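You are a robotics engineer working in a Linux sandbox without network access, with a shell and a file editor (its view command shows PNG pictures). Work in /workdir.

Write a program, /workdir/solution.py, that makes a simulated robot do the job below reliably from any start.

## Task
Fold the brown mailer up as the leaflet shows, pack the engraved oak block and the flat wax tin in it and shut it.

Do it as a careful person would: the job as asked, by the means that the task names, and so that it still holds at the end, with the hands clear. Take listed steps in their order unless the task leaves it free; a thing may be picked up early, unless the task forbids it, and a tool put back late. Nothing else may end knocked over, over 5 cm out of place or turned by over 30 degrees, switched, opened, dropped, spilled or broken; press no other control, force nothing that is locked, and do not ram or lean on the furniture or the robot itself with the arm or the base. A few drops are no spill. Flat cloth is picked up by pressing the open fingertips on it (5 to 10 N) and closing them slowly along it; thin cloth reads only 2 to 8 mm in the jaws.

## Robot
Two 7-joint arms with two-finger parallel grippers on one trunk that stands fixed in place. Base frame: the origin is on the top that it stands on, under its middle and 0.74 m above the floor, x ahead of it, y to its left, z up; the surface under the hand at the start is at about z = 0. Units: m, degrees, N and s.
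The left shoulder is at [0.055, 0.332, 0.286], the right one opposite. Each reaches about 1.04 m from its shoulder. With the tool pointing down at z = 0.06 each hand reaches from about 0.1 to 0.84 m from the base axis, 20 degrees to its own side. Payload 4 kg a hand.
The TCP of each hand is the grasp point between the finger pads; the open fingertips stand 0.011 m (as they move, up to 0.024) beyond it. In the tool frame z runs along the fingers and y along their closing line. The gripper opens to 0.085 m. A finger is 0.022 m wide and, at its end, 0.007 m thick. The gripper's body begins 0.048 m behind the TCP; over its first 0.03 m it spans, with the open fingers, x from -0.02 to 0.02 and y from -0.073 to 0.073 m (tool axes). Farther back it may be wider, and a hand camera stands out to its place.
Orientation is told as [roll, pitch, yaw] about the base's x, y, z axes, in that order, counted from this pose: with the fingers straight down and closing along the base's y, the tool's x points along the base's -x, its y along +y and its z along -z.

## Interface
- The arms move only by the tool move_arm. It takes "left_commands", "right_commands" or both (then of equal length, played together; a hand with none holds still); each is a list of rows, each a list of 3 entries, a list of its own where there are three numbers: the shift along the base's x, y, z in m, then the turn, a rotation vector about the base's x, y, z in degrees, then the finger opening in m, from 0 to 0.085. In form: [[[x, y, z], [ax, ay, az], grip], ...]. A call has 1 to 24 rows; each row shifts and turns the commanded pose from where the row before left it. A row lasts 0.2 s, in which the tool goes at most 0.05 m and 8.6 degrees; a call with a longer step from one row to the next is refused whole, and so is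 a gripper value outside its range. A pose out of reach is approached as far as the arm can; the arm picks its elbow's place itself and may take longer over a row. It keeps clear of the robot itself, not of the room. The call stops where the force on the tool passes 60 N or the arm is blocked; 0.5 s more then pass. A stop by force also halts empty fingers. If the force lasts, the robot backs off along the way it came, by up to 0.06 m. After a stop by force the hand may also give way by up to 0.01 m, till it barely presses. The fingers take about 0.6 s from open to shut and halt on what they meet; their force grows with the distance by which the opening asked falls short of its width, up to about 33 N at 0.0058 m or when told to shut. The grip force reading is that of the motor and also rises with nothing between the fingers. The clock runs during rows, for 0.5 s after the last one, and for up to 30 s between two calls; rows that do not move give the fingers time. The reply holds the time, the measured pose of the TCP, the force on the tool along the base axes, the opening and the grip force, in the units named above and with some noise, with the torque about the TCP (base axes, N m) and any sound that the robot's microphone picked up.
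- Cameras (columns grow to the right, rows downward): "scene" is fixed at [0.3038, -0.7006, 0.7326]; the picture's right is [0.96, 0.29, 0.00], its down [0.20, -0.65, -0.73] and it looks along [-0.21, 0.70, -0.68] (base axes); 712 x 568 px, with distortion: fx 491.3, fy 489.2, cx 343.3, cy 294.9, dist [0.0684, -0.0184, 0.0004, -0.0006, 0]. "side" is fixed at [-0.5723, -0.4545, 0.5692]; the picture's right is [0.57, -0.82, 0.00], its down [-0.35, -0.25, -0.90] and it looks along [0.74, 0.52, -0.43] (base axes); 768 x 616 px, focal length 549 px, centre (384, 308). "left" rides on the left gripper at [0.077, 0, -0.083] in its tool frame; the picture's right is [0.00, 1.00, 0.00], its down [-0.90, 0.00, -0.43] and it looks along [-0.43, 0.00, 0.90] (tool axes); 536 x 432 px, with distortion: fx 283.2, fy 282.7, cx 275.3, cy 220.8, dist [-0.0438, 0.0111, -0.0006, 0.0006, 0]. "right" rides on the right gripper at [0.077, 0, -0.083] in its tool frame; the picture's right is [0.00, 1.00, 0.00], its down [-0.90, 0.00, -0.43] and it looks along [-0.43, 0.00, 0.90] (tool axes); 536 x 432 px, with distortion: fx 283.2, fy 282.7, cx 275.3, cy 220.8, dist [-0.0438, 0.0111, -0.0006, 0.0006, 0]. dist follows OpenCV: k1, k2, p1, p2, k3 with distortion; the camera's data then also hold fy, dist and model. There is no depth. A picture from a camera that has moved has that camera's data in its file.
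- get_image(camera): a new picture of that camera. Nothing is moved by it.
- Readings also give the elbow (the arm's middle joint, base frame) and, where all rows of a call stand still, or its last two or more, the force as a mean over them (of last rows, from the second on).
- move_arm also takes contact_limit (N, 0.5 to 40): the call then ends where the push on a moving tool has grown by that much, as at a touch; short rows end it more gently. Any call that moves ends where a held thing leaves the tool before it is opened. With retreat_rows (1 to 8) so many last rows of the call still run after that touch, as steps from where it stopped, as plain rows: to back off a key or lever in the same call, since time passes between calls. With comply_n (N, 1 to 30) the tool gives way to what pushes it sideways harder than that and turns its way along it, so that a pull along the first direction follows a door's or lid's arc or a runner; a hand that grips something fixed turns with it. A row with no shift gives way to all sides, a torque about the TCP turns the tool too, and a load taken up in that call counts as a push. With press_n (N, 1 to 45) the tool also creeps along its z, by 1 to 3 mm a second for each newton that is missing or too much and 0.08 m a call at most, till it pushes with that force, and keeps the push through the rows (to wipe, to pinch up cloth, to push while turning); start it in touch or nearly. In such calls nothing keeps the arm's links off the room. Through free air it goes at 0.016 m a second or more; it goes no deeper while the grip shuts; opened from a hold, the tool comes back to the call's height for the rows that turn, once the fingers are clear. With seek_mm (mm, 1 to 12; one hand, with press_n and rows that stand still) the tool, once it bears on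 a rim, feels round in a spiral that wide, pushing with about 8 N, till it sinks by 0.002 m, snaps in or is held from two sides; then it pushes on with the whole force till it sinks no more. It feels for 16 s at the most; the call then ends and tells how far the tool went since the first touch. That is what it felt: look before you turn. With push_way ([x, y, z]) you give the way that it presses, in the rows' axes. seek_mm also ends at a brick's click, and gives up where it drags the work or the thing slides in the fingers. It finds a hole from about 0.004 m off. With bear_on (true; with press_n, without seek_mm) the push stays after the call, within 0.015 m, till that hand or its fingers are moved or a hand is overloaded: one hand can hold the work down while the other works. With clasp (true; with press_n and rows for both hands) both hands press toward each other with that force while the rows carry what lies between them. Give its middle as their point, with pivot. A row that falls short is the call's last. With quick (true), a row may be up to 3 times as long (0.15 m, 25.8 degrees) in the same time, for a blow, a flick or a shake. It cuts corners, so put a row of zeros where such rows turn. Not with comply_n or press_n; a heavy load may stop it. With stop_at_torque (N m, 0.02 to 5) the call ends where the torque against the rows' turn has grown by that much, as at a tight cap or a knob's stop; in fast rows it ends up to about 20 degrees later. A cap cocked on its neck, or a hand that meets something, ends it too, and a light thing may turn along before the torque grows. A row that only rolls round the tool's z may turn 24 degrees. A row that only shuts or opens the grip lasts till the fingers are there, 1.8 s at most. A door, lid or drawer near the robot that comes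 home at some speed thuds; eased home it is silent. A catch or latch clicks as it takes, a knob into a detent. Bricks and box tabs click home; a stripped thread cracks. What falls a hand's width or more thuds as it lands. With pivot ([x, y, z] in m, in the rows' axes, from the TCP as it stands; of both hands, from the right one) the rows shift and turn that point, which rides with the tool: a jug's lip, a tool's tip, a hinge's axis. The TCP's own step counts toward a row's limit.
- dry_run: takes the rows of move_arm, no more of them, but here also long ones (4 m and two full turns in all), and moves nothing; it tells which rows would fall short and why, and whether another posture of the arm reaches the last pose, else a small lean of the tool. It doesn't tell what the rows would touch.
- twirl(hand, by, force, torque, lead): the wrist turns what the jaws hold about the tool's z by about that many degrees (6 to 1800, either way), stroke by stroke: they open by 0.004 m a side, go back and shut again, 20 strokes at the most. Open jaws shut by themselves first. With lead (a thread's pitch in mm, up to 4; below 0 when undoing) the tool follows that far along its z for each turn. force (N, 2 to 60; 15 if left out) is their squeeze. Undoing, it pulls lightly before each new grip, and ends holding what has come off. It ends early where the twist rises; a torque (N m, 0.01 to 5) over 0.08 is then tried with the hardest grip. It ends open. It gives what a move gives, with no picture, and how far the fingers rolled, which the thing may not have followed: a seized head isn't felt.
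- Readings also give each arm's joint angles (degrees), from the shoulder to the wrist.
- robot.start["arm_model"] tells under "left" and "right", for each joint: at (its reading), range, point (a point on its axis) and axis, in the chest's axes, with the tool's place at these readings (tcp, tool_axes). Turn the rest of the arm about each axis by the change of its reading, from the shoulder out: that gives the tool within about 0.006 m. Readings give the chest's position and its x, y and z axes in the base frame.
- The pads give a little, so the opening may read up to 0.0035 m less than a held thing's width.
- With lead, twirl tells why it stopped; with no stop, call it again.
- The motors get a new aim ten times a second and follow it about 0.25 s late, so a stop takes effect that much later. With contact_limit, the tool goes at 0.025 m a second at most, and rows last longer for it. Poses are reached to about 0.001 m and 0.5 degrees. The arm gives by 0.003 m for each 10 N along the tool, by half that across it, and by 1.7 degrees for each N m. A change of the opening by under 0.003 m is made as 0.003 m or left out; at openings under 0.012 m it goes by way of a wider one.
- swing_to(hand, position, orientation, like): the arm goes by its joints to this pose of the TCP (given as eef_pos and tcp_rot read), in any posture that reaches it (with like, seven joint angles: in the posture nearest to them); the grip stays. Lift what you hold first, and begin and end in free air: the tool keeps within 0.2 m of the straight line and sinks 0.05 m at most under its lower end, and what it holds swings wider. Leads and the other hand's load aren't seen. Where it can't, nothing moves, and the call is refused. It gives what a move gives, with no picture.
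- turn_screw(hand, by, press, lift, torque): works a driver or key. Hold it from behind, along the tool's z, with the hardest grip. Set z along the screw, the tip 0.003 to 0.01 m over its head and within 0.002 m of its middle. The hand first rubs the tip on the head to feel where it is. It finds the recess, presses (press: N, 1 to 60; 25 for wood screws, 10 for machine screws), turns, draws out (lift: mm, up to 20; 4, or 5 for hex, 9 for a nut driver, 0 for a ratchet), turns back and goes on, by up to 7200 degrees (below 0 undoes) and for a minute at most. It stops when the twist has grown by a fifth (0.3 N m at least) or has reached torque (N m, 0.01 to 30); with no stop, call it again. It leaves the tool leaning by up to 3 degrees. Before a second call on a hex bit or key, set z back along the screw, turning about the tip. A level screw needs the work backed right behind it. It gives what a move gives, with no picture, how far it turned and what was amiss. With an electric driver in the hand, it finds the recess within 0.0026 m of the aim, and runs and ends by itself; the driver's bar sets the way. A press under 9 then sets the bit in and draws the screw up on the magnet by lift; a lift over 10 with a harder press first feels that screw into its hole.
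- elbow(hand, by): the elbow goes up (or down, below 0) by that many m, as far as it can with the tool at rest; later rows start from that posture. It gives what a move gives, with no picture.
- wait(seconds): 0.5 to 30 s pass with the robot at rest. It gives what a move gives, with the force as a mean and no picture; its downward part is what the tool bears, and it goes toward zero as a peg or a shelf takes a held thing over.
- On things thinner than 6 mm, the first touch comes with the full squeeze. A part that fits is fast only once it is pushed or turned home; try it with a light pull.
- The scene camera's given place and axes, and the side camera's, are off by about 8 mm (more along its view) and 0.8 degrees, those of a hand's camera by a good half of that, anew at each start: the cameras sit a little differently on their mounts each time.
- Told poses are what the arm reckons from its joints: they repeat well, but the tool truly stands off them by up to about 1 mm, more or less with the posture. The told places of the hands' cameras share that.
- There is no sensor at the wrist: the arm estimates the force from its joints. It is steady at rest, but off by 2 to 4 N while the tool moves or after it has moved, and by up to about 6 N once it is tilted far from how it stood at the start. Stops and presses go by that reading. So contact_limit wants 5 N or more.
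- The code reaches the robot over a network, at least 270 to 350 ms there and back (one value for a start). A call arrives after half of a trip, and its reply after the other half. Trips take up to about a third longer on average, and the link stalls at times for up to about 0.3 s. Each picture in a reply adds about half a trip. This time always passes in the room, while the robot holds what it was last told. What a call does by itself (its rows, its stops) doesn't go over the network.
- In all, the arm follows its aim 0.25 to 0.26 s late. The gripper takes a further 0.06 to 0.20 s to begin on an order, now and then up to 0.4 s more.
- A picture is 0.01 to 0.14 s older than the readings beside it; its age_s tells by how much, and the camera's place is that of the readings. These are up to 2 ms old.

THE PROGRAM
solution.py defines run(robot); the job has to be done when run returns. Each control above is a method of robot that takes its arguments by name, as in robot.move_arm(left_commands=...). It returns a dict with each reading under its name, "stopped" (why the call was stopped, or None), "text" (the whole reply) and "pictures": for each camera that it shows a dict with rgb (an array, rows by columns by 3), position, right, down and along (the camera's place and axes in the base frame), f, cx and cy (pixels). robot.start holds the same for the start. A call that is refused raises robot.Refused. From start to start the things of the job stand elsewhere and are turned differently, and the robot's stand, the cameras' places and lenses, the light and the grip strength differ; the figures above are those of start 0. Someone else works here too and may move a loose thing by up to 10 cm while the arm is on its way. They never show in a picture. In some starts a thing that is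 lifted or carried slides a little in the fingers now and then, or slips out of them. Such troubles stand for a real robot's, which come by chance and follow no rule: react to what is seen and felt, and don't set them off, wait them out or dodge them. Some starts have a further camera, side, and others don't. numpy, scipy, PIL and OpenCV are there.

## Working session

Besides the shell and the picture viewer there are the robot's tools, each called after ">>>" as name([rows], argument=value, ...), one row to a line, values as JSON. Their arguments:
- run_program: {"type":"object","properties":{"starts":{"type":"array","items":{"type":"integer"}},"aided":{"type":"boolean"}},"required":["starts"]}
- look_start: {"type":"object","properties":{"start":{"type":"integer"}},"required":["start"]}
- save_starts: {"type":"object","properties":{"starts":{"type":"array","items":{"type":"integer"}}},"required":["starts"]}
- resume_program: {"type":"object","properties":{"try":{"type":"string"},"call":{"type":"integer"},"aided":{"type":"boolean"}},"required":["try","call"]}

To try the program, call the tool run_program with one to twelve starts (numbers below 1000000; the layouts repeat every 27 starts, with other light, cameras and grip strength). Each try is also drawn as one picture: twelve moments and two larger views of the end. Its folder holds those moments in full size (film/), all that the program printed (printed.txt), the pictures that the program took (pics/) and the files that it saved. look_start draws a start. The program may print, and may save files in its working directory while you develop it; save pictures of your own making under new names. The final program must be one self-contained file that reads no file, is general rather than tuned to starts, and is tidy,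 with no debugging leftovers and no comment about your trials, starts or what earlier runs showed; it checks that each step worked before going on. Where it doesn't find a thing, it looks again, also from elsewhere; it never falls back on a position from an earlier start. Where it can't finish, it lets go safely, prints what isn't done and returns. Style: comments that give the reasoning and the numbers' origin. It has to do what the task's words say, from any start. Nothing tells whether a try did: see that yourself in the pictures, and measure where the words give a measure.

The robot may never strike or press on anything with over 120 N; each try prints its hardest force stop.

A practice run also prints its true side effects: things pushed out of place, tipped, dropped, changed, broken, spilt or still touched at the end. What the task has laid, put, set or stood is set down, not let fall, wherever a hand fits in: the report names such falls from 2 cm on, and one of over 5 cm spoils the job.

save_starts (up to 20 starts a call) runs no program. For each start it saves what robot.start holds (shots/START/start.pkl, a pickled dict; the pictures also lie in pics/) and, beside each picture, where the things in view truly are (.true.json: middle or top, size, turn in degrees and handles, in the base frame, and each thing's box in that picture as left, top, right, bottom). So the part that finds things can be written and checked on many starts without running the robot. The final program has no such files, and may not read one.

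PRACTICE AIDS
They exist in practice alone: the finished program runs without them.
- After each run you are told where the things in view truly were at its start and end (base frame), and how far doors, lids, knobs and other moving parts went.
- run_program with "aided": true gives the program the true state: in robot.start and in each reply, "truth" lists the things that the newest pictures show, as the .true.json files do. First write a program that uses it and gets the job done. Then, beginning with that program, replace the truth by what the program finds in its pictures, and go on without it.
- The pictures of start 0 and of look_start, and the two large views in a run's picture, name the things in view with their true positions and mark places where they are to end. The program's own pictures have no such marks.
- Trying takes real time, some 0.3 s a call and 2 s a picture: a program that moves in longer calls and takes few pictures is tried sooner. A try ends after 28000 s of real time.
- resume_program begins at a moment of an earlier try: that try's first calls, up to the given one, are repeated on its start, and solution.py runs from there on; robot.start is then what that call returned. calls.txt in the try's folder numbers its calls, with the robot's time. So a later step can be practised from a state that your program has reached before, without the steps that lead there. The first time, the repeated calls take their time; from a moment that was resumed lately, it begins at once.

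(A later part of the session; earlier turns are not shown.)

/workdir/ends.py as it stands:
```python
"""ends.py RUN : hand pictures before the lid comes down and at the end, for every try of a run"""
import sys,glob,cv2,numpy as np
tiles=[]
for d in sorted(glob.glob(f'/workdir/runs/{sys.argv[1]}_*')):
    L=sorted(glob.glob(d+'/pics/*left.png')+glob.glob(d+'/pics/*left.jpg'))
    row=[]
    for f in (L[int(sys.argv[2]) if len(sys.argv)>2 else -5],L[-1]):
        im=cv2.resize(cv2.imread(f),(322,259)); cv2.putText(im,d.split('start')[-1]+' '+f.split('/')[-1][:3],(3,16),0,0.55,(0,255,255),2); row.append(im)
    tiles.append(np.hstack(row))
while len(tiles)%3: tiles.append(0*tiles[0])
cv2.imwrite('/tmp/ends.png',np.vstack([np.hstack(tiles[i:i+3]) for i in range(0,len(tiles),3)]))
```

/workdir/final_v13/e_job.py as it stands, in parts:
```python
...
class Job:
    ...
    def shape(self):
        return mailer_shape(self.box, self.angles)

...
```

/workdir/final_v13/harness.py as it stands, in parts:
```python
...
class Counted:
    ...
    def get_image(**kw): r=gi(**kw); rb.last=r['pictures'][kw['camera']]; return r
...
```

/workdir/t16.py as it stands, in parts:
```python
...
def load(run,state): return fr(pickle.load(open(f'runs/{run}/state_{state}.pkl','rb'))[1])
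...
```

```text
truly, at the end (base frame, m): brown mailer middle [0.208, 0.018, 0.002], turned -90.0 degrees; brown mailer inside top [0.212, 0.018, 0.003], turned -90.0 degrees; flat wax tin middle [0.203, 0.06, 0.013], turned 124.0 degrees; brown mailer left wall top middle [0.209, 0.118, 0.069], turned to 87.9 degrees (shut 90.0, open 0.0); brown mailer right wall top middle [0.208, -0.082, 0.069], turned to 85.3 degrees (shut 90.0, open 0.0); brown mailer left back ear middle [0.242, 0.118, 0.033], turned to 89.6 degrees (shut 90.0, open 0.0); brown mailer left lid wing middle [0.209, 0.11, 0.043], turned to 89.1 degrees (shut 90.0, open 0.0); brown mailer left outer wall middle [0.209, 0.121, 0.035], turned to 89.6 degrees (shut 90.0, open 0.0); brown mailer left inner wall middle [0.209, 0.114, 0.036], turned to 91.5 degrees (shut 90.0, open 0.0); brown mailer right back ear middle [0.241, -0.083, 0.033], turned to 89.6 degrees (shut 90.0, open 0.0); brown mailer right lid wing middle [0.208, -0.075, 0.043], turned to 89.1 degrees (shut 90.0, open 0.0); brown mailer right outer wall middle [0.208, -0.086, 0.035], turned to 89.6 degrees (shut 90.0, open 0.0); brown mailer right inner wall middle [0.208, -0.079, 0.036], turned to 94.1 degrees (shut 90.0, open 0.0); brown mailer lid middle [0.209, 0.018, 0.068], turned to 89.6 degrees (shut 90.0, open 0.0); brown mailer right front ear middle [0.173, -0.082, 0.034], turned to 89.5 degrees (shut 90.0, open 0.0); brown mailer back wall middle [0.269, 0.017, 0.035], turned to 91.0 degrees (shut 90.0, open 0.0)
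truly, parts that move: brown mailer left lid wing turns from 90 (shut) to 0 (open) degrees: 0 at the start, -0.4 to 106.5 on the way, 89.1 at the end; brown mailer tuck flap turns from 90 (shut) to 0 (open) degrees: -0 at the start, -0 to 118.1 on the way, 90.1 at the end; brown mailer lid turns from 90 (shut) to 0 (open) degrees: -0 at the start, -87.9 to 104.9 on the way, 89.6 at the end; brown mailer left back ear turns from 90 (shut) to 0 (open) degrees: 0 at the start, -77.5 to 145.2 on the way, 89.6 at the end; brown mailer back wall turns from 90 (shut) to 0 (open) degrees: -0 at the start, -0.7 to 162 on the way, 91 at the end; brown mailer right lid wing turns from 90 (shut) to 0 (open) degrees: 0 at the start, 0 to 103.4 on the way, 89.1 at the end; brown mailer right back ear turns from 90 (shut) to 0 (open) degrees: 0 at the start, -77.5 to 146 on the way, 89.6 at the end; brown mailer left outer wall turns from 90 (shut) to 0 (open) degrees: 0 at the start, 0 to 90.4 on the way, 89.6 at the end
The mailer is folded, packed and shut.

start 548: the program ran to its end; ended at 1303 s after 471 calls; force stops 0; side effects: none; picture: runs/104_start548/film.png
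truly, at the start (base frame, m): brown mailer middle [0.201, 0.117, 0.002], turned -117.0 degrees; engraved oak block middle [0.173, 0.425, 0.01], turned -132.0 degrees; brown mailer inside top [0.204, 0.115, 0.003], turned -117.0 degrees; flat wax tin middle [0.242, -0.147, 0.01], turned -178.0 degrees; brown mailer lid middle [0.368, 0.031, 0.002], turned to -0.0 degrees (shut 90.0, open 0.0); brown mailer tuck flap middle [0.448, -0.01, 0.002], turned to -0.0 degrees (shut 90.0, open 0.0); brown mailer back wall middle [0.285, 0.073, 0.002], turned to -0.0 degrees (shut 90.0, open 0.0); brown mailer left lid wing middle [0.422, 0.134, 0.002], turned to 0.0 degrees (shut 90.0, open 0.0); brown mailer right lid wing middle [0.315, -0.074, 0.002], turned to 0.0 degrees (shut 90.0, open 0.0); brown mailer left back ear middle [0.342, 0.187, 0.002], turned to 0.0 degrees (shut 90.0, open 0.0); brown mailer right back ear middle [0.226, -0.039, 0.002], turned to 0.0 degrees (shut 90.0, open 0.0); brown mailer left outer wall middle [0.263, 0.239, 0.002], turned to 0.0 degrees (shut 90.0, open 0.0); brown mailer right outer wall middle [0.138, -0.005, 0.002], turned to 0.0 degrees (shut 90.0, open 0.0); brown mailer left wall top middle [0.28, 0.271, 0.002], turned to 0.0 degrees (shut 90.0, open 0.0); brown mailer right wall top middle [0.121, -0.038, 0.002], turned to 0.0 degrees (shut 90.0, open 0.0); brown mailer left inner wall middle [0.297, 0.304, 0.002], turned to 0.0 degrees (shut 90.0, open 0.0)
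truly, at the end (base frame, m): brown mailer middle [0.21, 0.019, 0.002], turned -89.0 degrees; engraved oak block middle [0.219, -0.006, 0.013], turned 1.0 degrees; brown mailer inside top [0.214, 0.019, 0.003], turned -89.0 degrees; flat wax tin middle [0.204, 0.059, 0.013], turned -177.0 degrees; mailer leaflet middle [0.441, -0.326, 0.133], turned -96.0 degrees; brown mailer left wall top middle [0.208, 0.119, 0.069], turned to 88.3 degrees (shut 90.0, open 0.0); brown mailer right wall top middle [0.212, -0.081, 0.069], turned to 86.5 degrees (shut 90.0, open 0.0); brown mailer left back ear middle [0.241, 0.12, 0.033], turned to 89.6 degrees (shut 90.0, open 0.0); brown mailer left lid wing middle [0.208, 0.111, 0.043], turned to 89.1 degrees (shut 90.0, open 0.0); brown mailer left outer wall middle [0.208, 0.122, 0.035], turned to 89.6 degrees (shut 90.0, open 0.0); brown mailer left inner wall middle [0.208, 0.115, 0.036], turned to 91.1 degrees (shut 90.0, open 0.0); brown mailer right back ear middle [0.245, -0.08, 0.033], turned to 89.6 degrees (shut 90.0, open 0.0); brown mailer left front ear middle [0.174, 0.118, 0.034], turned to 89.5 degrees (shut 90.0, open 0.0); brown mailer right lid wing middle [0.212, -0.073, 0.043], turned to 89.1 degrees (shut 90.0, open 0.0); brown mailer right outer wall middle [0.212, -0.085, 0.035], turned to 89.6 degrees (shut 90.0, open 0.0); brown mailer right inner wall middle [0.212, -0.077, 0.036], turned to 92.8 degrees (shut 90.0, open 0.0)
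truly, parts that move: brown mailer lid turns from 90 (shut) to 0 (open) degrees: -0 at the start, -88.1 to 106.8 on the way, 89.5 at the end; brown mailer tuck flap turns from 90 (shut) to 0 (open) degrees: -0 at the start, -0.7 to 110.1 on the way, 90.2 at the end; brown mailer back wall turns from 90 (shut) to 0 (open) degrees: -0 at the start, -0.8 to 161.8 on the way, 91 at the end; brown mailer left lid wing turns from 90 (shut) to 0 (open) degrees: 0 at the start, -1.2 to 105.8 on the way, 89.1 at the end; brown mailer right lid wing turns from 90 (shut) to 0 (open) degrees: 0 at the start, 0 to 103.7 on the way, 89.1 at the end; brown mailer left back ear turns from 90 (shut) to 0 (open) degrees: 0 at the start, -76.6 to 143.3 on the way, 89.6 at the end; brown mailer right back ear turns from 90 (shut) to 0 (open) degrees: 0 at the start, -76.6 to 146.4 on the way, 89.6 at the end; brown mailer left outer wall turns from 90 (shut) to 0 (open) degrees: 0 at the start, 0 to 90.4 on the way, 89.6 at the end
The mailer is folded, packed and shut.

start 549: the program ran to its end; ended at 1230 s after 455 calls; force stops 0; side effects: none; picture: runs/104_start549/film.png
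truly, at the start (base frame, m): brown mailer middle [0.169, 0.159, 0.002], turned -77.0 degrees; engraved oak block middle [0.145, 0.552, 0.01], turned 86.0 degrees; brown mailer inside top [0.173, 0.16, 0.003], turned -77.0 degrees; flat wax tin middle [0.121, -0.228, 0.01], turned 85.0 degrees; brown mailer right lid wing middle [0.38, 0.087, 0.002], turned to 0.0 degrees (shut 90.0, open 0.0); brown mailer right back ear middle [0.289, 0.056, 0.002], turned to 0.0 degrees (shut 90.0, open 0.0); mailer leaflet middle [0.441, -0.226, 0.133], turned -96.0 degrees; brown mailer right wall top middle [0.208, -0.01, 0.002], turned to 0.0 degrees (shut 90.0, open 0.0); brown mailer right inner wall middle [0.216, -0.046, 0.002], turned to 0.0 degrees (shut 90.0, open 0.0); brown mailer right outer wall middle [0.2, 0.026, 0.002], turned to 0.0 degrees (shut 90.0, open 0.0); brown mailer lid middle [0.353, 0.201, 0.002], turned to -0.0 degrees (shut 90.0, open 0.0); brown mailer back wall middle [0.262, 0.181, 0.002], turned to -0.0 degrees (shut 90.0, open 0.0); brown mailer tuck flap middle [0.44, 0.221, 0.002], turned to -0.0 degrees (shut 90.0, open 0.0); brown mailer right front ear middle [0.106, 0.014, 0.002], turned to -0.0 degrees (shut 90.0, open 0.0); brown mailer left lid wing middle [0.327, 0.316, 0.002], turned to 0.0 degrees (shut 90.0, open 0.0)
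truly, at the end (base frame, m): brown mailer middle [0.209, 0.019, 0.002], turned -89.0 degrees; engraved oak block middle [0.217, -0.011, 0.013], turned -179.0 degrees; brown mailer inside top [0.213, 0.019, 0.003], turned -89.0 degrees; flat wax tin middle [0.201, 0.054, 0.013], turned -63.0 degrees; mailer leaflet middle [0.441, -0.226, 0.133], turned -96.0 degrees; brown mailer left wall top middle [0.206, 0.119, 0.069], turned to 88.7 degrees (shut 90.0, open 0.0); brown mailer right wall top middle [0.211, -0.081, 0.069], turned to 85.6 degrees (shut 90.0, open 0.0); brown mailer left back ear middle [0.24, 0.12, 0.033], turned to 89.6 degrees (shut 90.0, open 0.0); brown mailer left lid wing middle [0.206, 0.111, 0.043], turned to 89.1 degrees (shut 90.0, open 0.0); brown mailer left outer wall middle [0.206, 0.123, 0.035], turned to 89.6 degrees (shut 90.0, open 0.0); brown mailer left inner wall middle [0.206, 0.115, 0.036], turned to 90.7 degrees (shut 90.0, open 0.0); brown mailer right back ear middle [0.244, -0.08, 0.033], turned to 89.6 degrees (shut 90.0, open 0.0); brown mailer right lid wing middle [0.211, -0.073, 0.043], turned to 89.1 degrees (shut 90.0, open 0.0); brown mailer left front ear middle [0.172, 0.118, 0.034], turned to 89.5 degrees (shut 90.0, open 0.0); brown mailer right outer wall middle [0.211, -0.084, 0.035], turned to 89.6 degrees (shut 90.0, open 0.0); brown mailer right inner wall middle [0.211, -0.077, 0.036], turned to 93.8 degrees (shut 90.0, open 0.0)
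truly, parts that move: brown mailer right lid wing turns from 90 (shut) to 0 (open) degrees: 0 at the start, 0 to 106.7 on the way, 89.1 at the end; brown mailer right back ear turns from 90 (shut) to 0 (open) degrees: 0 at the start, -77.5 to 141.6 on the way, 89.6 at the end; brown mailer right wall top turns from 90 (shut) to 0 (open) degrees: 0 at the start, 0 to 89.5 on the way, 85.6 at the end; brown mailer right inner wall turns from 90 (shut) to 0 (open) degrees: 0 at the start, 0 to 109.7 on the way, 93.8 at the end; brown mailer right outer wall turns from 90 (shut) to 0 (open) degrees: 0 at the start, -0.9 to 90.4 on the way, 89.6 at the end; brown mailer lid turns from 90 (shut) to 0 (open) degrees: -0 at the start, -87.4 to 104.7 on the way, 89.1 at the end; brown mailer back wall turns from 90 (shut) to 0 (open) degrees: -0 at the start, -0.7 to 161.8 on the way, 91 at the end; brown mailer tuck flap turns from 90 (shut) to 0 (open) degrees: -0 at the start, -0 to 112.4 on the way, 90.5 at the end
The mailer is folded, packed and shut.

start 552: the program ran to its end; ended at 1556 s after 541 calls; force stops 0; side effects: none; picture: runs/104_start552/film.png
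truly, at the start (base frame, m): brown mailer middle [0.194, 0.127, 0.002], turned -113.0 degrees; engraved oak block middle [0.276, 0.426, 0.01], turned 70.0 degrees; brown mailer inside top [0.198, 0.125, 0.003], turned -113.0 degrees; flat wax tin middle [0.243, -0.129, 0.01], turned -27.0 degrees; brown mailer tuck flap middle [0.45, 0.017, 0.002], turned to -0.0 degrees (shut 90.0, open 0.0); brown mailer left lid wing middle [0.414, 0.16, 0.002], turned to 0.0 degrees (shut 90.0, open 0.0); brown mailer lid middle [0.368, 0.053, 0.002], turned to -0.0 degrees (shut 90.0, open 0.0); brown mailer left back ear middle [0.331, 0.207, 0.002], turned to 0.0 degrees (shut 90.0, open 0.0); brown mailer back wall middle [0.282, 0.089, 0.002], turned to -0.0 degrees (shut 90.0, open 0.0); brown mailer right lid wing middle [0.322, -0.055, 0.002], turned to 0.0 degrees (shut 90.0, open 0.0); brown mailer right back ear middle [0.23, -0.027, 0.002], turned to 0.0 degrees (shut 90.0, open 0.0); brown mailer left outer wall middle [0.248, 0.253, 0.002], turned to 0.0 degrees (shut 90.0, open 0.0); brown mailer left wall top middle [0.263, 0.287, 0.002], turned to 0.0 degrees (shut 90.0, open 0.0); brown mailer left inner wall middle [0.277, 0.32, 0.002], turned to 0.0 degrees (shut 90.0, open 0.0); brown mailer right outer wall middle [0.141, 0.001, 0.002], turned to 0.0 degrees (shut 90.0, open 0.0); brown mailer right wall top middle [0.126, -0.033, 0.002], turned to 0.0 degrees (shut 90.0, open 0.0)
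truly, at the end (base frame, m): brown mailer middle [0.21, 0.021, 0.002], turned -90.0 degrees; engraved oak block middle [0.218, -0.008, 0.013], turned 0.0 degrees; brown mailer inside top [0.214, 0.021, 0.003], turned -90.0 degrees; flat wax tin middle [0.207, 0.06, 0.013], turned -163.0 degrees; mailer leaflet middle [0.441, -0.326, 0.133], turned -96.0 degrees; brown mailer left wall top middle [0.21, 0.121, 0.069], turned to 90.7 degrees (shut 90.0, open 0.0); brown mailer right wall top middle [0.209, -0.08, 0.069], turned to 89.2 degrees (shut 90.0, open 0.0); brown mailer left back ear middle [0.243, 0.121, 0.033], turned to 89.6 degrees (shut 90.0, open 0.0); brown mailer left lid wing middle [0.209, 0.113, 0.043], turned to 89.1 degrees (shut 90.0, open 0.0); brown mailer left outer wall middle [0.21, 0.124, 0.035], turned to 89.6 degrees (shut 90.0, open 0.0); brown mailer left inner wall middle [0.21, 0.117, 0.035], turned to 88.7 degrees (shut 90.0, open 0.0); brown mailer right back ear middle [0.243, -0.08, 0.033], turned to 89.6 degrees (shut 90.0, open 0.0); brown mailer left front ear middle [0.175, 0.121, 0.034], turned to 89.5 degrees (shut 90.0, open 0.0); brown mailer right lid wing middle [0.209, -0.072, 0.043], turned to 89.1 degrees (shut 90.0, open 0.0); brown mailer right outer wall middle [0.209, -0.083, 0.035], turned to 89.6 degrees (shut 90.0, open 0.0); brown mailer right inner wall middle [0.209, -0.076, 0.036], turned to 90.2 degrees (shut 90.0, open 0.0)
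truly, parts that move: brown mailer tuck flap turns from 90 (shut) to 0 (open) degrees: -0 at the start, -0 to 108.4 on the way, 90.3 at the end; brown mailer left lid wing turns from 90 (shut) to 0 (open) degrees: 0 at the start, -1 to 105.3 on the way, 89.1 at the end; brown mailer lid turns from 90 (shut) to 0 (open) degrees: -0 at the start, -87.3 to 104.5 on the way, 89.3 at the end; brown mailer left back ear turns from 90 (shut) to 0 (open) degrees: 0 at the start, -77.6 to 144.8 on the way, 89.6 at the end; brown mailer back wall turns from 90 (shut) to 0 (open) degrees: -0 at the start, -0.9 to 161.8 on the way, 91 at the end; brown mailer right lid wing turns from 90 (shut) to 0 (open) degrees: 0 at the start, -0.3 to 104.6 on the way, 89.1 at the end; brown mailer right back ear turns from 90 (shut) to 0 (open) degrees: 0 at the start, -77.6 to 146 on the way, 89.6 at the end; brown mailer left outer wall turns from 90 (shut) to 0 (open) degrees: 0 at the start, 0 to 90.4 on the way, 89.6 at the end
Trying to find the mailer, the block and the tin: stopped (right hand): the arm was blocked; the commanded pose is now the measured one.
Trying to pack the block: the block is not in the fingers.
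Trying to pack the block: the block is not in the fingers.
The mailer is folded, packed and shut.

start 553: the program ran to its end; ended at 1270 s after 463 calls; force stops 0; side effects: none; picture: runs/104_start553/film.png
truly, at the start (base frame, m): brown mailer middle [0.171, 0.139, 0.002], turned 103.0 degrees; engraved oak block middle [0.059, -0.208, 0.01], turned 34.0 degrees; brown mailer inside top [0.167, 0.139, 0.003], turned 103.0 degrees; flat wax tin middle [0.314, 0.508, 0.01], turned 35.0 degrees; brown mailer left front ear middle [0.292, 0.037, 0.002], turned to -0.0 degrees (shut 90.0, open 0.0); brown mailer left wall top middle [0.211, -0.03, 0.002], turned to 0.0 degrees (shut 90.0, open 0.0); brown mailer left outer wall middle [0.203, 0.006, 0.002], turned to 0.0 degrees (shut 90.0, open 0.0); brown mailer front wall middle [0.263, 0.162, 0.002], turned to 0.0 degrees (shut 90.0, open 0.0); brown mailer left inner wall middle [0.22, -0.065, 0.002], turned to 0.0 degrees (shut 90.0, open 0.0); brown mailer left back ear middle [0.109, -0.006, 0.002], turned to 0.0 degrees (shut 90.0, open 0.0); brown mailer right front ear middle [0.232, 0.285, 0.002], turned to -0.0 degrees (shut 90.0, open 0.0)
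truly, at the end (base frame, m): brown mailer middle [0.209, 0.02, 0.002], turned -90.0 degrees; engraved oak block middle [0.216, -0.006, 0.013], turned -180.0 degrees; brown mailer inside top [0.213, 0.02, 0.003], turned -90.0 degrees; flat wax tin middle [0.2, 0.06, 0.013], turned -101.0 degrees; brown mailer left wall top middle [0.209, 0.12, 0.069], turned to 90.0 degrees (shut 90.0, open 0.0); brown mailer right wall top middle [0.209, -0.08, 0.069], turned to 82.3 degrees (shut 90.0, open 0.0); brown mailer left back ear middle [0.242, 0.12, 0.033], turned to 89.6 degrees (shut 90.0, open 0.0); brown mailer left lid wing middle [0.209, 0.112, 0.043], turned to 89.1 degrees (shut 90.0, open 0.0); brown mailer left outer wall middle [0.208, 0.124, 0.035], turned to 89.6 degrees (shut 90.0, open 0.0); brown mailer left inner wall middle [0.209, 0.116, 0.036], turned to 89.4 degrees (shut 90.0, open 0.0); brown mailer right back ear middle [0.242, -0.08, 0.033], turned to 89.6 degrees (shut 90.0, open 0.0); brown mailer left front ear middle [0.174, 0.12, 0.034], turned to 89.5 degrees (shut 90.0, open 0.0); brown mailer right lid wing middle [0.209, -0.072, 0.043], turned to 89.1 degrees (shut 90.0, open 0.0); brown mailer right outer wall middle [0.209, -0.083, 0.035], turned to 89.6 degrees (shut 90.0, open 0.0); brown mailer right inner wall middle [0.209, -0.076, 0.036], turned to 97.0 degrees (shut 90.0, open 0.0); brown mailer lid middle [0.209, 0.02, 0.068], turned to 89.6 degrees (shut 90.0, open 0.0)
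truly, parts that move: brown mailer left front ear turns from 90 (shut) to 0 (open) degrees: -0 at the start, -0 to 144.3 on the way, 89.5 at the end; brown mailer left wall top turns from 90 (shut) to 0 (open) degrees: 0 at the start, 0 to 98.2 on the way, 90 at the end; brown mailer left outer wall turns from 90 (shut) to 0 (open) degrees: 0 at the start, 0 to 90.4 on the way, 89.6 at the end; brown mailer front wall turns from 90 (shut) to 0 (open) degrees: 0 at the start, 0 to 129.6 on the way, 89.3 at the end; brown mailer left inner wall turns from 90 (shut) to 0 (open) degrees: 0 at the start, 0 to 102.7 on the way, 89.4 at the end; brown mailer left back ear turns from 90 (shut) to 0 (open) degrees: 0 at the start, -78 to 142.2 on the way, 89.6 at the end; brown mailer right front ear turns from 90 (shut) to 0 (open) degrees: -0 at the start, -0 to 146.1 on the way, 89.5 at the end; brown mailer right outer wall turns from 90 (shut) to 0 (open) degrees: 0 at the start, -1.3 to 90.4 on the way, 89.6 at the end
Trying to raise the back wall: the lid did not come up.
The mailer is folded, packed and shut.

start 554: the program ran to its end; ended at 1363 s after 503 calls; force stops 0; side effects: none; picture: runs/104_start554/film.png
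truly, at the start (base frame, m): brown mailer middle [0.142, 0.146, 0.002], turned 73.0 degrees; engraved oak block middle [0.201, -0.122, 0.01], turned 110.0 degrees; brown mailer inside top [0.138, 0.147, 0.003], turned 73.0 degrees; flat wax tin middle [0.051, 0.61, 0.01], turned -121.0 degrees; brown mailer left front ear middle [0.194, -0.003, 0.002], turned to -0.0 degrees (shut 90.0, open 0.0); brown mailer front wall middle [0.233, 0.118, 0.002], turned to 0.0 degrees (shut 90.0, open 0.0); brown mailer right front ear middle [0.269, 0.24, 0.002], turned to -0.0 degrees (shut 90.0, open 0.0); brown mailer left outer wall middle [0.102, 0.015, 0.002], turned to 0.0 degrees (shut 90.0, open 0.0); brown mailer right inner wall middle [0.204, 0.347, 0.002], turned to 0.0 degrees (shut 90.0, open 0.0); brown mailer left wall top middle [0.091, -0.02, 0.002], turned to 0.0 degrees (shut 90.0, open 0.0); brown mailer left inner wall middle [0.08, -0.055, 0.002], turned to 0.0 degrees (shut 90.0, open 0.0)
truly, at the end (base frame, m): brown mailer middle [0.211, 0.019, 0.002], turned -90.0 degrees; engraved oak block middle [0.218, -0.007, 0.013], turned 180.0 degrees; brown mailer inside top [0.215, 0.019, 0.003], turned -90.0 degrees; flat wax tin middle [0.205, 0.061, 0.013], turned 102.0 degrees; brown mailer left wall top middle [0.211, 0.12, 0.069], turned to 89.2 degrees (shut 90.0, open 0.0); brown mailer right wall top middle [0.21, -0.081, 0.069], turned to 82.6 degrees (shut 90.0, open 0.0); brown mailer left back ear middle [0.245, 0.119, 0.033], turned to 89.6 degrees (shut 90.0, open 0.0); brown mailer left lid wing middle [0.211, 0.112, 0.043], turned to 89.1 degrees (shut 90.0, open 0.0); brown mailer left outer wall middle [0.211, 0.123, 0.035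], turned to 89.6 degrees (shut 90.0, open 0.0); brown mailer left inner wall middle [0.211, 0.116, 0.036], turned to 90.2 degrees (shut 90.0, open 0.0); brown mailer right back ear middle [0.243, -0.081, 0.033], turned to 89.6 degrees (shut 90.0, open 0.0); brown mailer left front ear middle [0.177, 0.12, 0.034], turned to 89.5 degrees (shut 90.0, open 0.0); brown mailer right lid wing middle [0.21, -0.073, 0.043], turned to 89.1 degrees (shut 90.0, open 0.0); brown mailer right outer wall middle [0.21, -0.084, 0.035], turned to 89.6 degrees (shut 90.0, open 0.0); brown mailer right inner wall middle [0.21, -0.077, 0.036], turned to 96.7 degrees (shut 90.0, open 0.0); brown mailer lid middle [0.211, 0.019, 0.068], turned to 89.6 degrees (shut 90.0, open 0.0)
truly, parts that move: brown mailer left front ear turns from 90 (shut) to 0 (open) degrees: -0 at the start, -0 to 145.4 on the way, 89.5 at the end; brown mailer front wall turns from 90 (shut) to 0 (open) degrees: 0 at the start, 0 to 126.8 on the way, 89.3 at the end; brown mailer right front ear turns from 90 (shut) to 0 (open) degrees: -0 at the start, -0 to 142.1 on the way, 89.5 at the end; brown mailer left outer wall turns from 90 (shut) to 0 (open) degrees: 0 at the start, 0 to 90.4 on the way, 89.6 at the end; brown mailer right inner wall turns from 90 (shut) to 0 (open) degrees: 0 at the start, 0 to 122.9 on the way, 96.7 at the end; brown mailer left wall top turns from 90 (shut) to 0 (open) degrees: 0 at the start, 0 to 98.1 on the way, 89.2 at the end; brown mailer left inner wall turns from 90 (shut) to 0 (open) degrees: 0 at the start, 0 to 108 on the way, 90.2 at the end; brown mailer right outer wall turns from 90 (shut) to 0 (open) degrees: 0 at the start, -1.3 to 90.4 on the way, 89.6 at the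 end
Trying to roll the right wall over: a pose is out of reach.
The mailer is folded, packed and shut.

start 557: the program ran to its end; ended at 1242 s after 451 calls; force stops 0; side effects: none; picture: runs/104_start557/film.png
truly, at the start (base frame, m): brown mailer middle [0.173, 0.111, 0.002], turned -82.0 degrees; engraved oak block middle [0.262, 0.387, 0.01], turned -89.0 degrees; flat wax tin middle [0.156, -0.222, 0.01], turned -89.0 degrees; brown mailer right lid wing middle [0.376, 0.022, 0.002], turned to 0.0 degrees (shut 90.0, open 0.0); brown mailer right back ear middle [0.283, -0.002, 0.002], turned to 0.0 degrees (shut 90.0, open 0.0); brown mailer lid middle [0.359, 0.138, 0.002], turned to -0.0 degrees (shut 90.0, open 0.0); brown mailer back wall middle [0.267, 0.125, 0.002], turned to -0.0 degrees (shut 90.0, open 0.0); brown mailer tuck flap middle [0.448, 0.15, 0.002], turned to -0.0 degrees (shut 90.0, open 0.0); brown mailer right outer wall middle [0.192, -0.024, 0.002], turned to 0.0 degrees (shut 90.0, open 0.0); brown mailer right wall top middle [0.197, -0.061, 0.002], turned to 0.0 degrees (shut 90.0, open 0.0); brown mailer right inner wall middle [0.202, -0.097, 0.002], turned to 0.0 degrees (shut 90.0, open 0.0); mailer leaflet middle [0.426, -0.314, 0.133], turned -95.0 degrees; brown mailer left lid wing middle [0.344, 0.254, 0.002], turned to 0.0 degrees (shut 90.0, open 0.0); brown mailer left back ear middle [0.248, 0.251, 0.002], turned to 0.0 degrees (shut 90.0, open 0.0); brown mailer right front ear middle [0.098, -0.028, 0.002], turned to -0.0 degrees (shut 90.0, open 0.0); brown mailer front wall middle [0.079, 0.098, 0.002], turned to 0.0 degrees (shut 90.0, open 0.0)
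truly, at the end (base frame, m): brown mailer middle [0.21, 0.019, 0.002], turned -90.0 degrees; engraved oak block middle [0.218, -0.008, 0.013], turned 0.0 degrees; brown mailer inside top [0.214, 0.019, 0.003], turned -90.0 degrees; flat wax tin middle [0.206, 0.058, 0.013], turned 60.0 degrees; mailer leaflet middle [0.426, -0.314, 0.133], turned -95.0 degrees; brown mailer left wall top middle [0.211, 0.119, 0.068], turned to 91.3 degrees (shut 90.0, open 0.0); brown mailer right wall top middle [0.21, -0.081, 0.069], turned to 87.7 degrees (shut 90.0, open 0.0); brown mailer left back ear middle [0.244, 0.119, 0.033], turned to 89.6 degrees (shut 90.0, open 0.0); brown mailer left lid wing middle [0.211, 0.112, 0.043], turned to 89.1 degrees (shut 90.0, open 0.0); brown mailer left outer wall middle [0.211, 0.123, 0.035], turned to 89.6 degrees (shut 90.0, open 0.0); brown mailer left inner wall middle [0.211, 0.115, 0.035], turned to 88.1 degrees (shut 90.0, open 0.0); brown mailer right back ear middle [0.243, -0.081, 0.033], turned to 89.6 degrees (shut 90.0, open 0.0); brown mailer left front ear middle [0.176, 0.119, 0.034], turned to 89.5 degrees (shut 90.0, open 0.0); brown mailer right lid wing middle [0.21, -0.073, 0.043], turned to 89.1 degrees (shut 90.0, open 0.0); brown mailer right outer wall middle [0.21, -0.084, 0.035], turned to 89.6 degrees (shut 90.0, open 0.0); brown mailer right inner wall middle [0.21, -0.077, 0.036], turned to 91.7 degrees (shut 90.0, open 0.0)
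truly, parts that move: brown mailer right lid wing turns from 90 (shut) to 0 (open) degrees: 0 at the start, 0 to 104.8 on the way, 89.1 at the end; brown mailer right back ear turns from 90 (shut) to 0 (open) degrees: 0 at the start, -78 to 142.6 on the way, 89.6 at the end; brown mailer lid turns from 90 (shut) to 0 (open) degrees: -0 at the start, -87.5 to 106.9 on the way, 89.9 at the end; brown mailer back wall turns from 90 (shut) to 0 (open) degrees: -0 at the start, -0.9 to 161.9 on the way, 91 at the end; brown mailer tuck flap turns from 90 (shut) to 0 (open) degrees: -0 at the start, -0.6 to 110.5 on the way, 89.7 at the end; brown mailer right outer wall turns from 90 (shut) to 0 (open) degrees: 0 at the start, -1 to 90.4 on the way, 89.6 at the end; brown mailer right wall top turns from 90 (shut) to 0 (open) degrees: 0 at the start, 0 to 89.3 on the way, 87.7 at the end; brown mailer right inner wall turns from 90 (shut) to 0 (open) degrees: 0 at the start, 0 to 110.2 on the way, 91.7 at the end
The mailer is folded, packed and shut.
```

```bash
cd /workdir && python3 ends.py 104 -6 && head -14 runs/104_start552/calls.txt | tr '\n' ';'; ls runs/104_start552/film runs/104_start552/pics | head -40 | tr '\n' ' '
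```

```text
1 1.6 s move_arm;2 11.9 s swing_to;3 15.0 s swing_to;4 22.4 s swing_to;5 32.7 s swing_to;6 33.8 s move_arm;7 41.2 s swing_to;8 48.6 s swing_to;9 48.9 s get_image;10 49.4 s get_image;11 54.6 s swing_to;12 59.5 s swing_to;13 59.9 s get_image;14 60.4 s get_image;runs/104_start552/film: 00_0s.png 01_55s.png 02_114s.png 03_163s.png 04_247s.png 05_351s.png 06_544s.png 07_752s.png 08_931s.png 09_1094s.png 10_1357s.png 11_1556s.png  runs/104_start552/pics: 000_left.json 000_left.png 000_right.json 000_right.png 000_scene.json 000_scene.png 000_side.json 000_side.png 014_left.json 014_left.png 015_right.json 015_right.png 019_left.json 019_left.png 021_right.json 021_right.png 025_left.json 025_left.png 026_right.json 026_right.png 032_left.json 032_left.png 033_right.json 033_right.png 040_left.json 
```

View /tmp/ends.png

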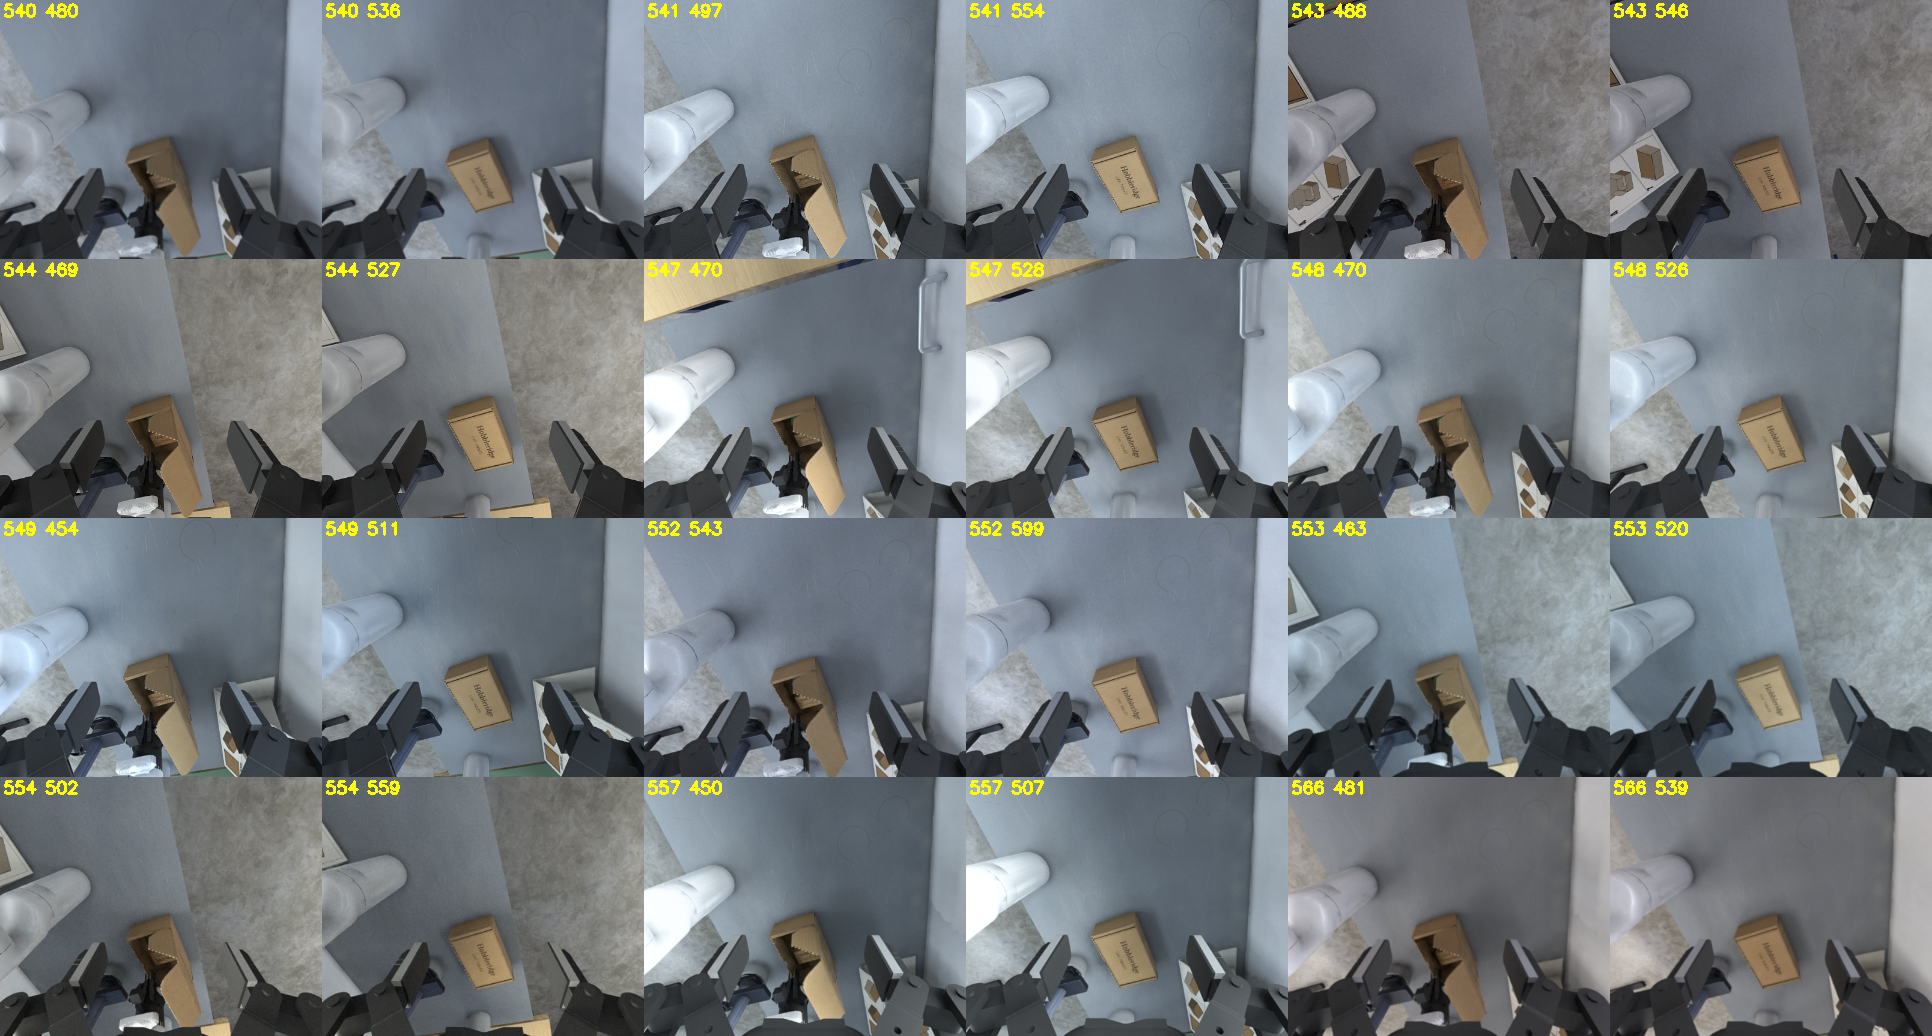

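```bash
cd /workdir && python3 - <<'E'
import glob,cv2,numpy as np
rows=[]
for s in (541,547):
    d=f'runs/104_start{s}'
    L=sorted(glob.glob(d+'/pics/*left.png')+glob.glob(d+'/pics/*right.png'))
    r=[]
    for f in L[-22:-14:2]:
        im=cv2.imread(f); im=im[150:,110:430].copy(); cv2.putText(im,f'{s} '+f.split('/')[-1][:-4],(3,16),0,0.55,(0,255,255),2); r.append(im)
    rows.append(np.hstack(r))
cv2.imwrite('/tmp/in.png',np.vstack(rows))
E
cat > solution.py <<'E'
def run(robot):
    print(robot.start['text'])
    r=robot.get_image(camera='scene'); r=robot.get_image(camera='right')
E
```

```text
(no output)
```

>>> resume_program(try="104_start552", call=3)

```text
start 552: the program ran to its end; ended at 16 s after 2 calls; force stops 0; side effects: none; picture: runs/105_start552/film.png
truly, at the start (base frame, m): brown mailer middle [0.194, 0.127, 0.002], turned -113.0 degrees; engraved oak block middle [0.276, 0.426, 0.01], turned 70.0 degrees; brown mailer inside top [0.198, 0.125, 0.003], turned -113.0 degrees; flat wax tin middle [0.243, -0.129, 0.01], turned -27.0 degrees; brown mailer tuck flap middle [0.45, 0.017, 0.002], turned to -0.0 degrees (shut 90.0, open 0.0); brown mailer left lid wing middle [0.414, 0.16, 0.002], turned to 0.0 degrees (shut 90.0, open 0.0); brown mailer lid middle [0.368, 0.053, 0.002], turned to -0.0 degrees (shut 90.0, open 0.0); brown mailer left back ear middle [0.331, 0.207, 0.002], turned to 0.0 degrees (shut 90.0, open 0.0); brown mailer back wall middle [0.282, 0.089, 0.002], turned to -0.0 degrees (shut 90.0, open 0.0); brown mailer right lid wing middle [0.322, -0.055, 0.002], turned to 0.0 degrees (shut 90.0, open 0.0); brown mailer right back ear middle [0.23, -0.027, 0.002], turned to 0.0 degrees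 (shut 90.0, open 0.0); brown mailer left outer wall middle [0.248, 0.253, 0.002], turned to 0.0 degrees (shut 90.0, open 0.0); brown mailer left wall top middle [0.263, 0.287, 0.002], turned to 0.0 degrees (shut 90.0, open 0.0); brown mailer left inner wall middle [0.277, 0.32, 0.002], turned to 0.0 degrees (shut 90.0, open 0.0); brown mailer right outer wall middle [0.141, 0.001, 0.002], turned to 0.0 degrees (shut 90.0, open 0.0); brown mailer right wall top middle [0.126, -0.033, 0.002], turned to 0.0 degrees (shut 90.0, open 0.0)
truly, at the end (base frame, m): brown mailer middle [0.194, 0.127, 0.002], turned -113.0 degrees; engraved oak block middle [0.276, 0.426, 0.01], turned 70.0 degrees; brown mailer inside top [0.198, 0.125, 0.003], turned -113.0 degrees; flat wax tin middle [0.243, -0.129, 0.01], turned -27.0 degrees; mailer leaflet middle [0.441, -0.326, 0.133], turned -96.0 degrees
truly, parts that move: brown mailer tuck flap turns from 90 (shut) to 0 (open) degrees: -0 at the start, -0 to -0 on the way, -0 at the end; brown mailer left lid wing turns from 90 (shut) to 0 (open) degrees: 0 at the start, 0 to 0 on the way, 0 at the end; brown mailer lid turns from 90 (shut) to 0 (open) degrees: -0 at the start, -0 to -0 on the way, -0 at the end; brown mailer left back ear turns from 90 (shut) to 0 (open) degrees: 0 at the start, 0 to 0 on the way, 0 at the end; brown mailer back wall turns from 90 (shut) to 0 (open) degrees: -0 at the start, -0 to -0 on the way, -0 at the end; brown mailer right lid wing turns from 90 (shut) to 0 (open) degrees: 0 at the start, 0 to 0 on the way, 0 at the end; brown mailer right back ear turns from 90 (shut) to 0 (open) degrees: 0 at the start, 0 to 0 on the way, 0 at the end; brown mailer left outer wall turns from 90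 (shut) to 0 (open) degrees: 0 at the start, 0 to 0 on the way, 0 at the end
t: 15.0
left_eef_pos: [0.2697, 0.5203, 0.424]
left_tcp_rot: [0.0, -0.1, -179.9]
left_force: [0.8, -0.3, 1.0]
left_moment: [0.1, 0.13, -0.01]
left_grip_width: 0.0851
left_grip_force: 0.1
left_joint angles: [-38.0, -4.1, 4.0, 89.1, 0.4, 95.1, 41.9]
left_elbow: [0.033, 0.3159, 0.706]
right_eef_pos: [0.5033, -0.1727, 0.432]
right_tcp_rot: [2.5, 4.9, -63.1]
right_force: [-10.4, -43.4, 13.7]
right_moment: [1.59, -1.73, -3.25]
right_grip_width: 0.084
right_grip_force: 0.0
right_joint angles: [16.6, 21.4, 1.3, 57.2, -5.8, 100.0, 100.2]
right_elbow: [0.2089, -0.291, 0.6781]
chest position: [0.0, -0.0002, 0.2858]
chest axes: [[1.0, 0.0004, 0.0002], [-0.0004, 1.0, 0.0006], [-0.0002, -0.0006, 1.0]]
stops so far: 1
stopped (right hand): the arm was blocked; the commanded pose is now the measured one
```

```bash
cd /workdir && cp solution_104.py solution.py; ls runs/105*/pics
```

```text
005_scene.json
005_scene.png
006_right.json
006_right.png
```

View /tmp/in.png

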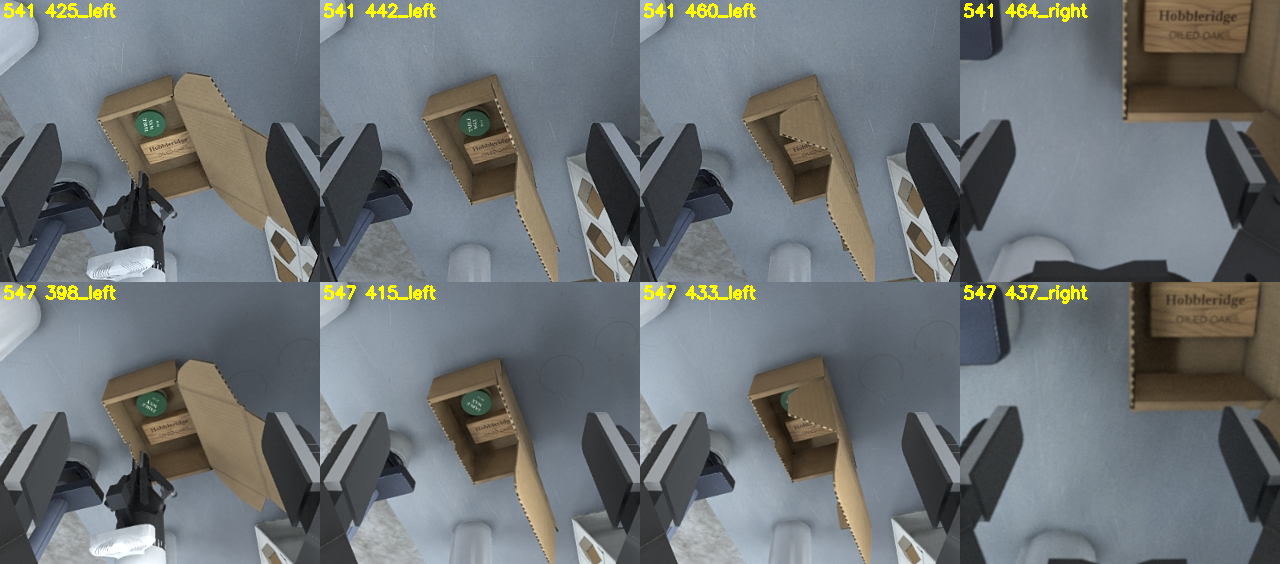

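```bash
cd /workdir && python3 - <<'E'
import cv2,numpy as np,json
a=cv2.imread('runs/105_start552/pics/005_scene.png'); b=cv2.imread('runs/105_start552/pics/006_right.png'); c=cv2.imread('runs/104_start552/pics/000_side.png')
H=500
cv2.imwrite('/tmp/k.png',np.hstack([cv2.resize(i,(int(i.shape[1]*H/i.shape[0]),H)) for i in (a,b)]))
for h in('left','right'): print(h,json.load(open(f'runs/104_start552/pics/000_{h}.json')))
E
python3 - <<'E'
import glob,pickle
for f in sorted(glob.glob('/workdir/shots/*/start.pkl'),key=lambda f:int(f.split('/')[-2])):
    s=pickle.load(open(f,'rb')); print(f.split('/')[-2],s['left_eef_pos'],s['left_tcp_rot'],s['right_eef_pos'],s['right_tcp_rot'])
E
```

```text
left {'position': [0.3725, 0.5276, 0.3643], 'right': [-0.0015, 1.0, -0.0015], 'down': [0.9028, 0.0019, 0.4301], 'along': [0.4301, -0.0007, -0.9028], 'f': 283.2, 'cx': 275.3, 'cy': 220.8, 'fy': 282.7, 'dist': [-0.0438, 0.0111, -0.0006, 0.0006, 0], 'model': 'radial', 'age_s': 0.037}
right {'position': [0.3753, 0.0898, 0.3287], 'right': [-0.0011, 1.0, -0.0014], 'down': [0.9024, 0.0016, 0.4309], 'along': [0.4309, -0.0007, -0.9024], 'f': 283.2, 'cx': 275.3, 'cy': 220.8, 'fy': 282.7, 'dist': [-0.0438, 0.0111, -0.0006, 0.0006, 0], 'model': 'radial', 'age_s': 0.04}
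0 [0.1688, 0.6626, 0.3246] [0.0, 0.0, 0.0] [0.3726, 0.0521, 0.2922] [0.1, 0.0, 0.0]
1 [0.462, 0.4234, 0.2343] [-0.1, 0.0, 0.2] [0.376, -0.0158, 0.3338] [0.0, 0.0, 0.0]
2 [0.0641, 0.8014, 0.2437] [0.0, 0.0, 0.0] [0.374, 0.0403, 0.3133] [0.0, 0.0, 0.1]
3 [0.3742, -0.0401, 0.3389] [0.0, 0.0, 0.0] [0.4472, -0.5692, 0.309] [0.0, 0.0, 0.0]
4 [0.0624, 0.6766, 0.3292] [0.0, 0.0, 0.0] [0.3715, 0.0592, 0.2883] [0.1, 0.0, -0.1]
5 [0.3729, -0.0492, 0.3206] [0.0, 0.0, 0.0] [0.3921, -0.4897, 0.303] [0.0, 0.0, 0.1]
6 [0.4974, 0.5647, 0.2392] [0.0, 0.0, 0.0] [0.375, 0.0218, 0.3095] [0.0, -0.2, 0.1]
7 [0.3738, -0.0396, 0.2448] [0.0, 0.0, 0.0] [0.4062, -0.5243, 0.2955] [-0.1, 0.1, 0.0]
8 [0.065, 0.8021, 0.2827] [0.0, 0.0, -0.1] [0.3717, 0.0565, 0.3225] [0.0, -0.1, 0.1]
9 [0.0648, 0.8015, 0.2874] [0.0, 0.0, 0.0] [0.3724, 0.0522, 0.2766] [0.0, 0.0, 0.1]
10 [0.5416, -0.0446, 0.2972] [0.0, 0.0, 0.0] [0.0641, -0.8005, 0.2816] [0.0, 0.0, 0.0]
11 [0.3723, -0.0531, 0.294] [0.0, 0.0, 0.0] [0.4408, -0.4556, 0.3178] [0.0, 0.0, 0.1]
12 [0.5148, 0.5578, 0.264] [0.0, 0.0, 0.0] [0.3762, 0.0182, 0.3168] [0.1, 0.0, -0.1]
13 [0.4316, 0.6163, 0.2581] [0.0, 0.0, 0.0] [0.3757, 0.017, 0.2316] [0.0, 0.0, 0.0]
14 [0.3915, 0.4589, 0.3079] [-0.1, 0.0, 0.0] [0.3767, 0.0094, 0.2875] [0.2, -0.1, -0.1]
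15 [0.3743, -0.0378, 0.2429] [0.0, 0.0, 0.0] [0.0644, -0.8006, 0.2779] [0.0, 0.0, 0.0]
16 [0.2075, 0.7818, 0.2696] [0.1, 0.0, 0.0] [0.3755, 0.025, 0.3053] [0.0, 0.0, 0.0]
17 [0.4193, 0.5003, 0.2894] [0.0, 0.0, 0.0] [0.3707, 0.0641, 0.3326] [0.0, 0.0, 0.0]
18 [0.4742, 0.4593, 0.2741] [0.0, 0.0, 0.1] [0.4522, -0.0848, 0.2555] [0.0, 0.0, 0.0]
19 [0.3815, 0.4976, 0.3331] [0.0, 0.0, 0.1] [0.3752, 0.0292, 0.3237] [0.0, 0.0, 0.0]
20 [0.423, 0.6224, 0.2556] [0.0, 0.0, 0.1] [0.3709, 0.0626, 0.2577] [0.0, 0.0, 0.0]
21 [0.5409, -0.0538, 0.3259] [-0.1, -0.1, -0.1] [0.4052, -0.5821, 0.2858] [0.0, 0.0, 0.1]
22 [0.4311, 0.4553, 0.2593] [0.1, 0.0, 0.0] [0.3747, 0.0312, 0.2509] [0.0, 0.0, 0.0]
23 [0.4392, 0.5494, 0.3091] [0.0, 0.0, 0.0] [0.3753, 0.0297, 0.2556] [0.0, 0.0, 0.0]
24 [0.4541, 0.5724, 0.2671] [0.0, 0.0, 0.1] [0.3756, 0.0309, 0.2583] [0.0, -0.1, 0.0]
25 [0.0621, 0.6771, 0.3369] [0.0, 0.0, 0.0] [0.3763, 0.0095, 0.3312] [0.1, -0.1, 0.0]
26 [0.0897, 0.7998, 0.253] [-0.1, 0.0, 0.0] [0.3745, 0.0322, 0.279] [0.0, 0.0, 0.1]
```

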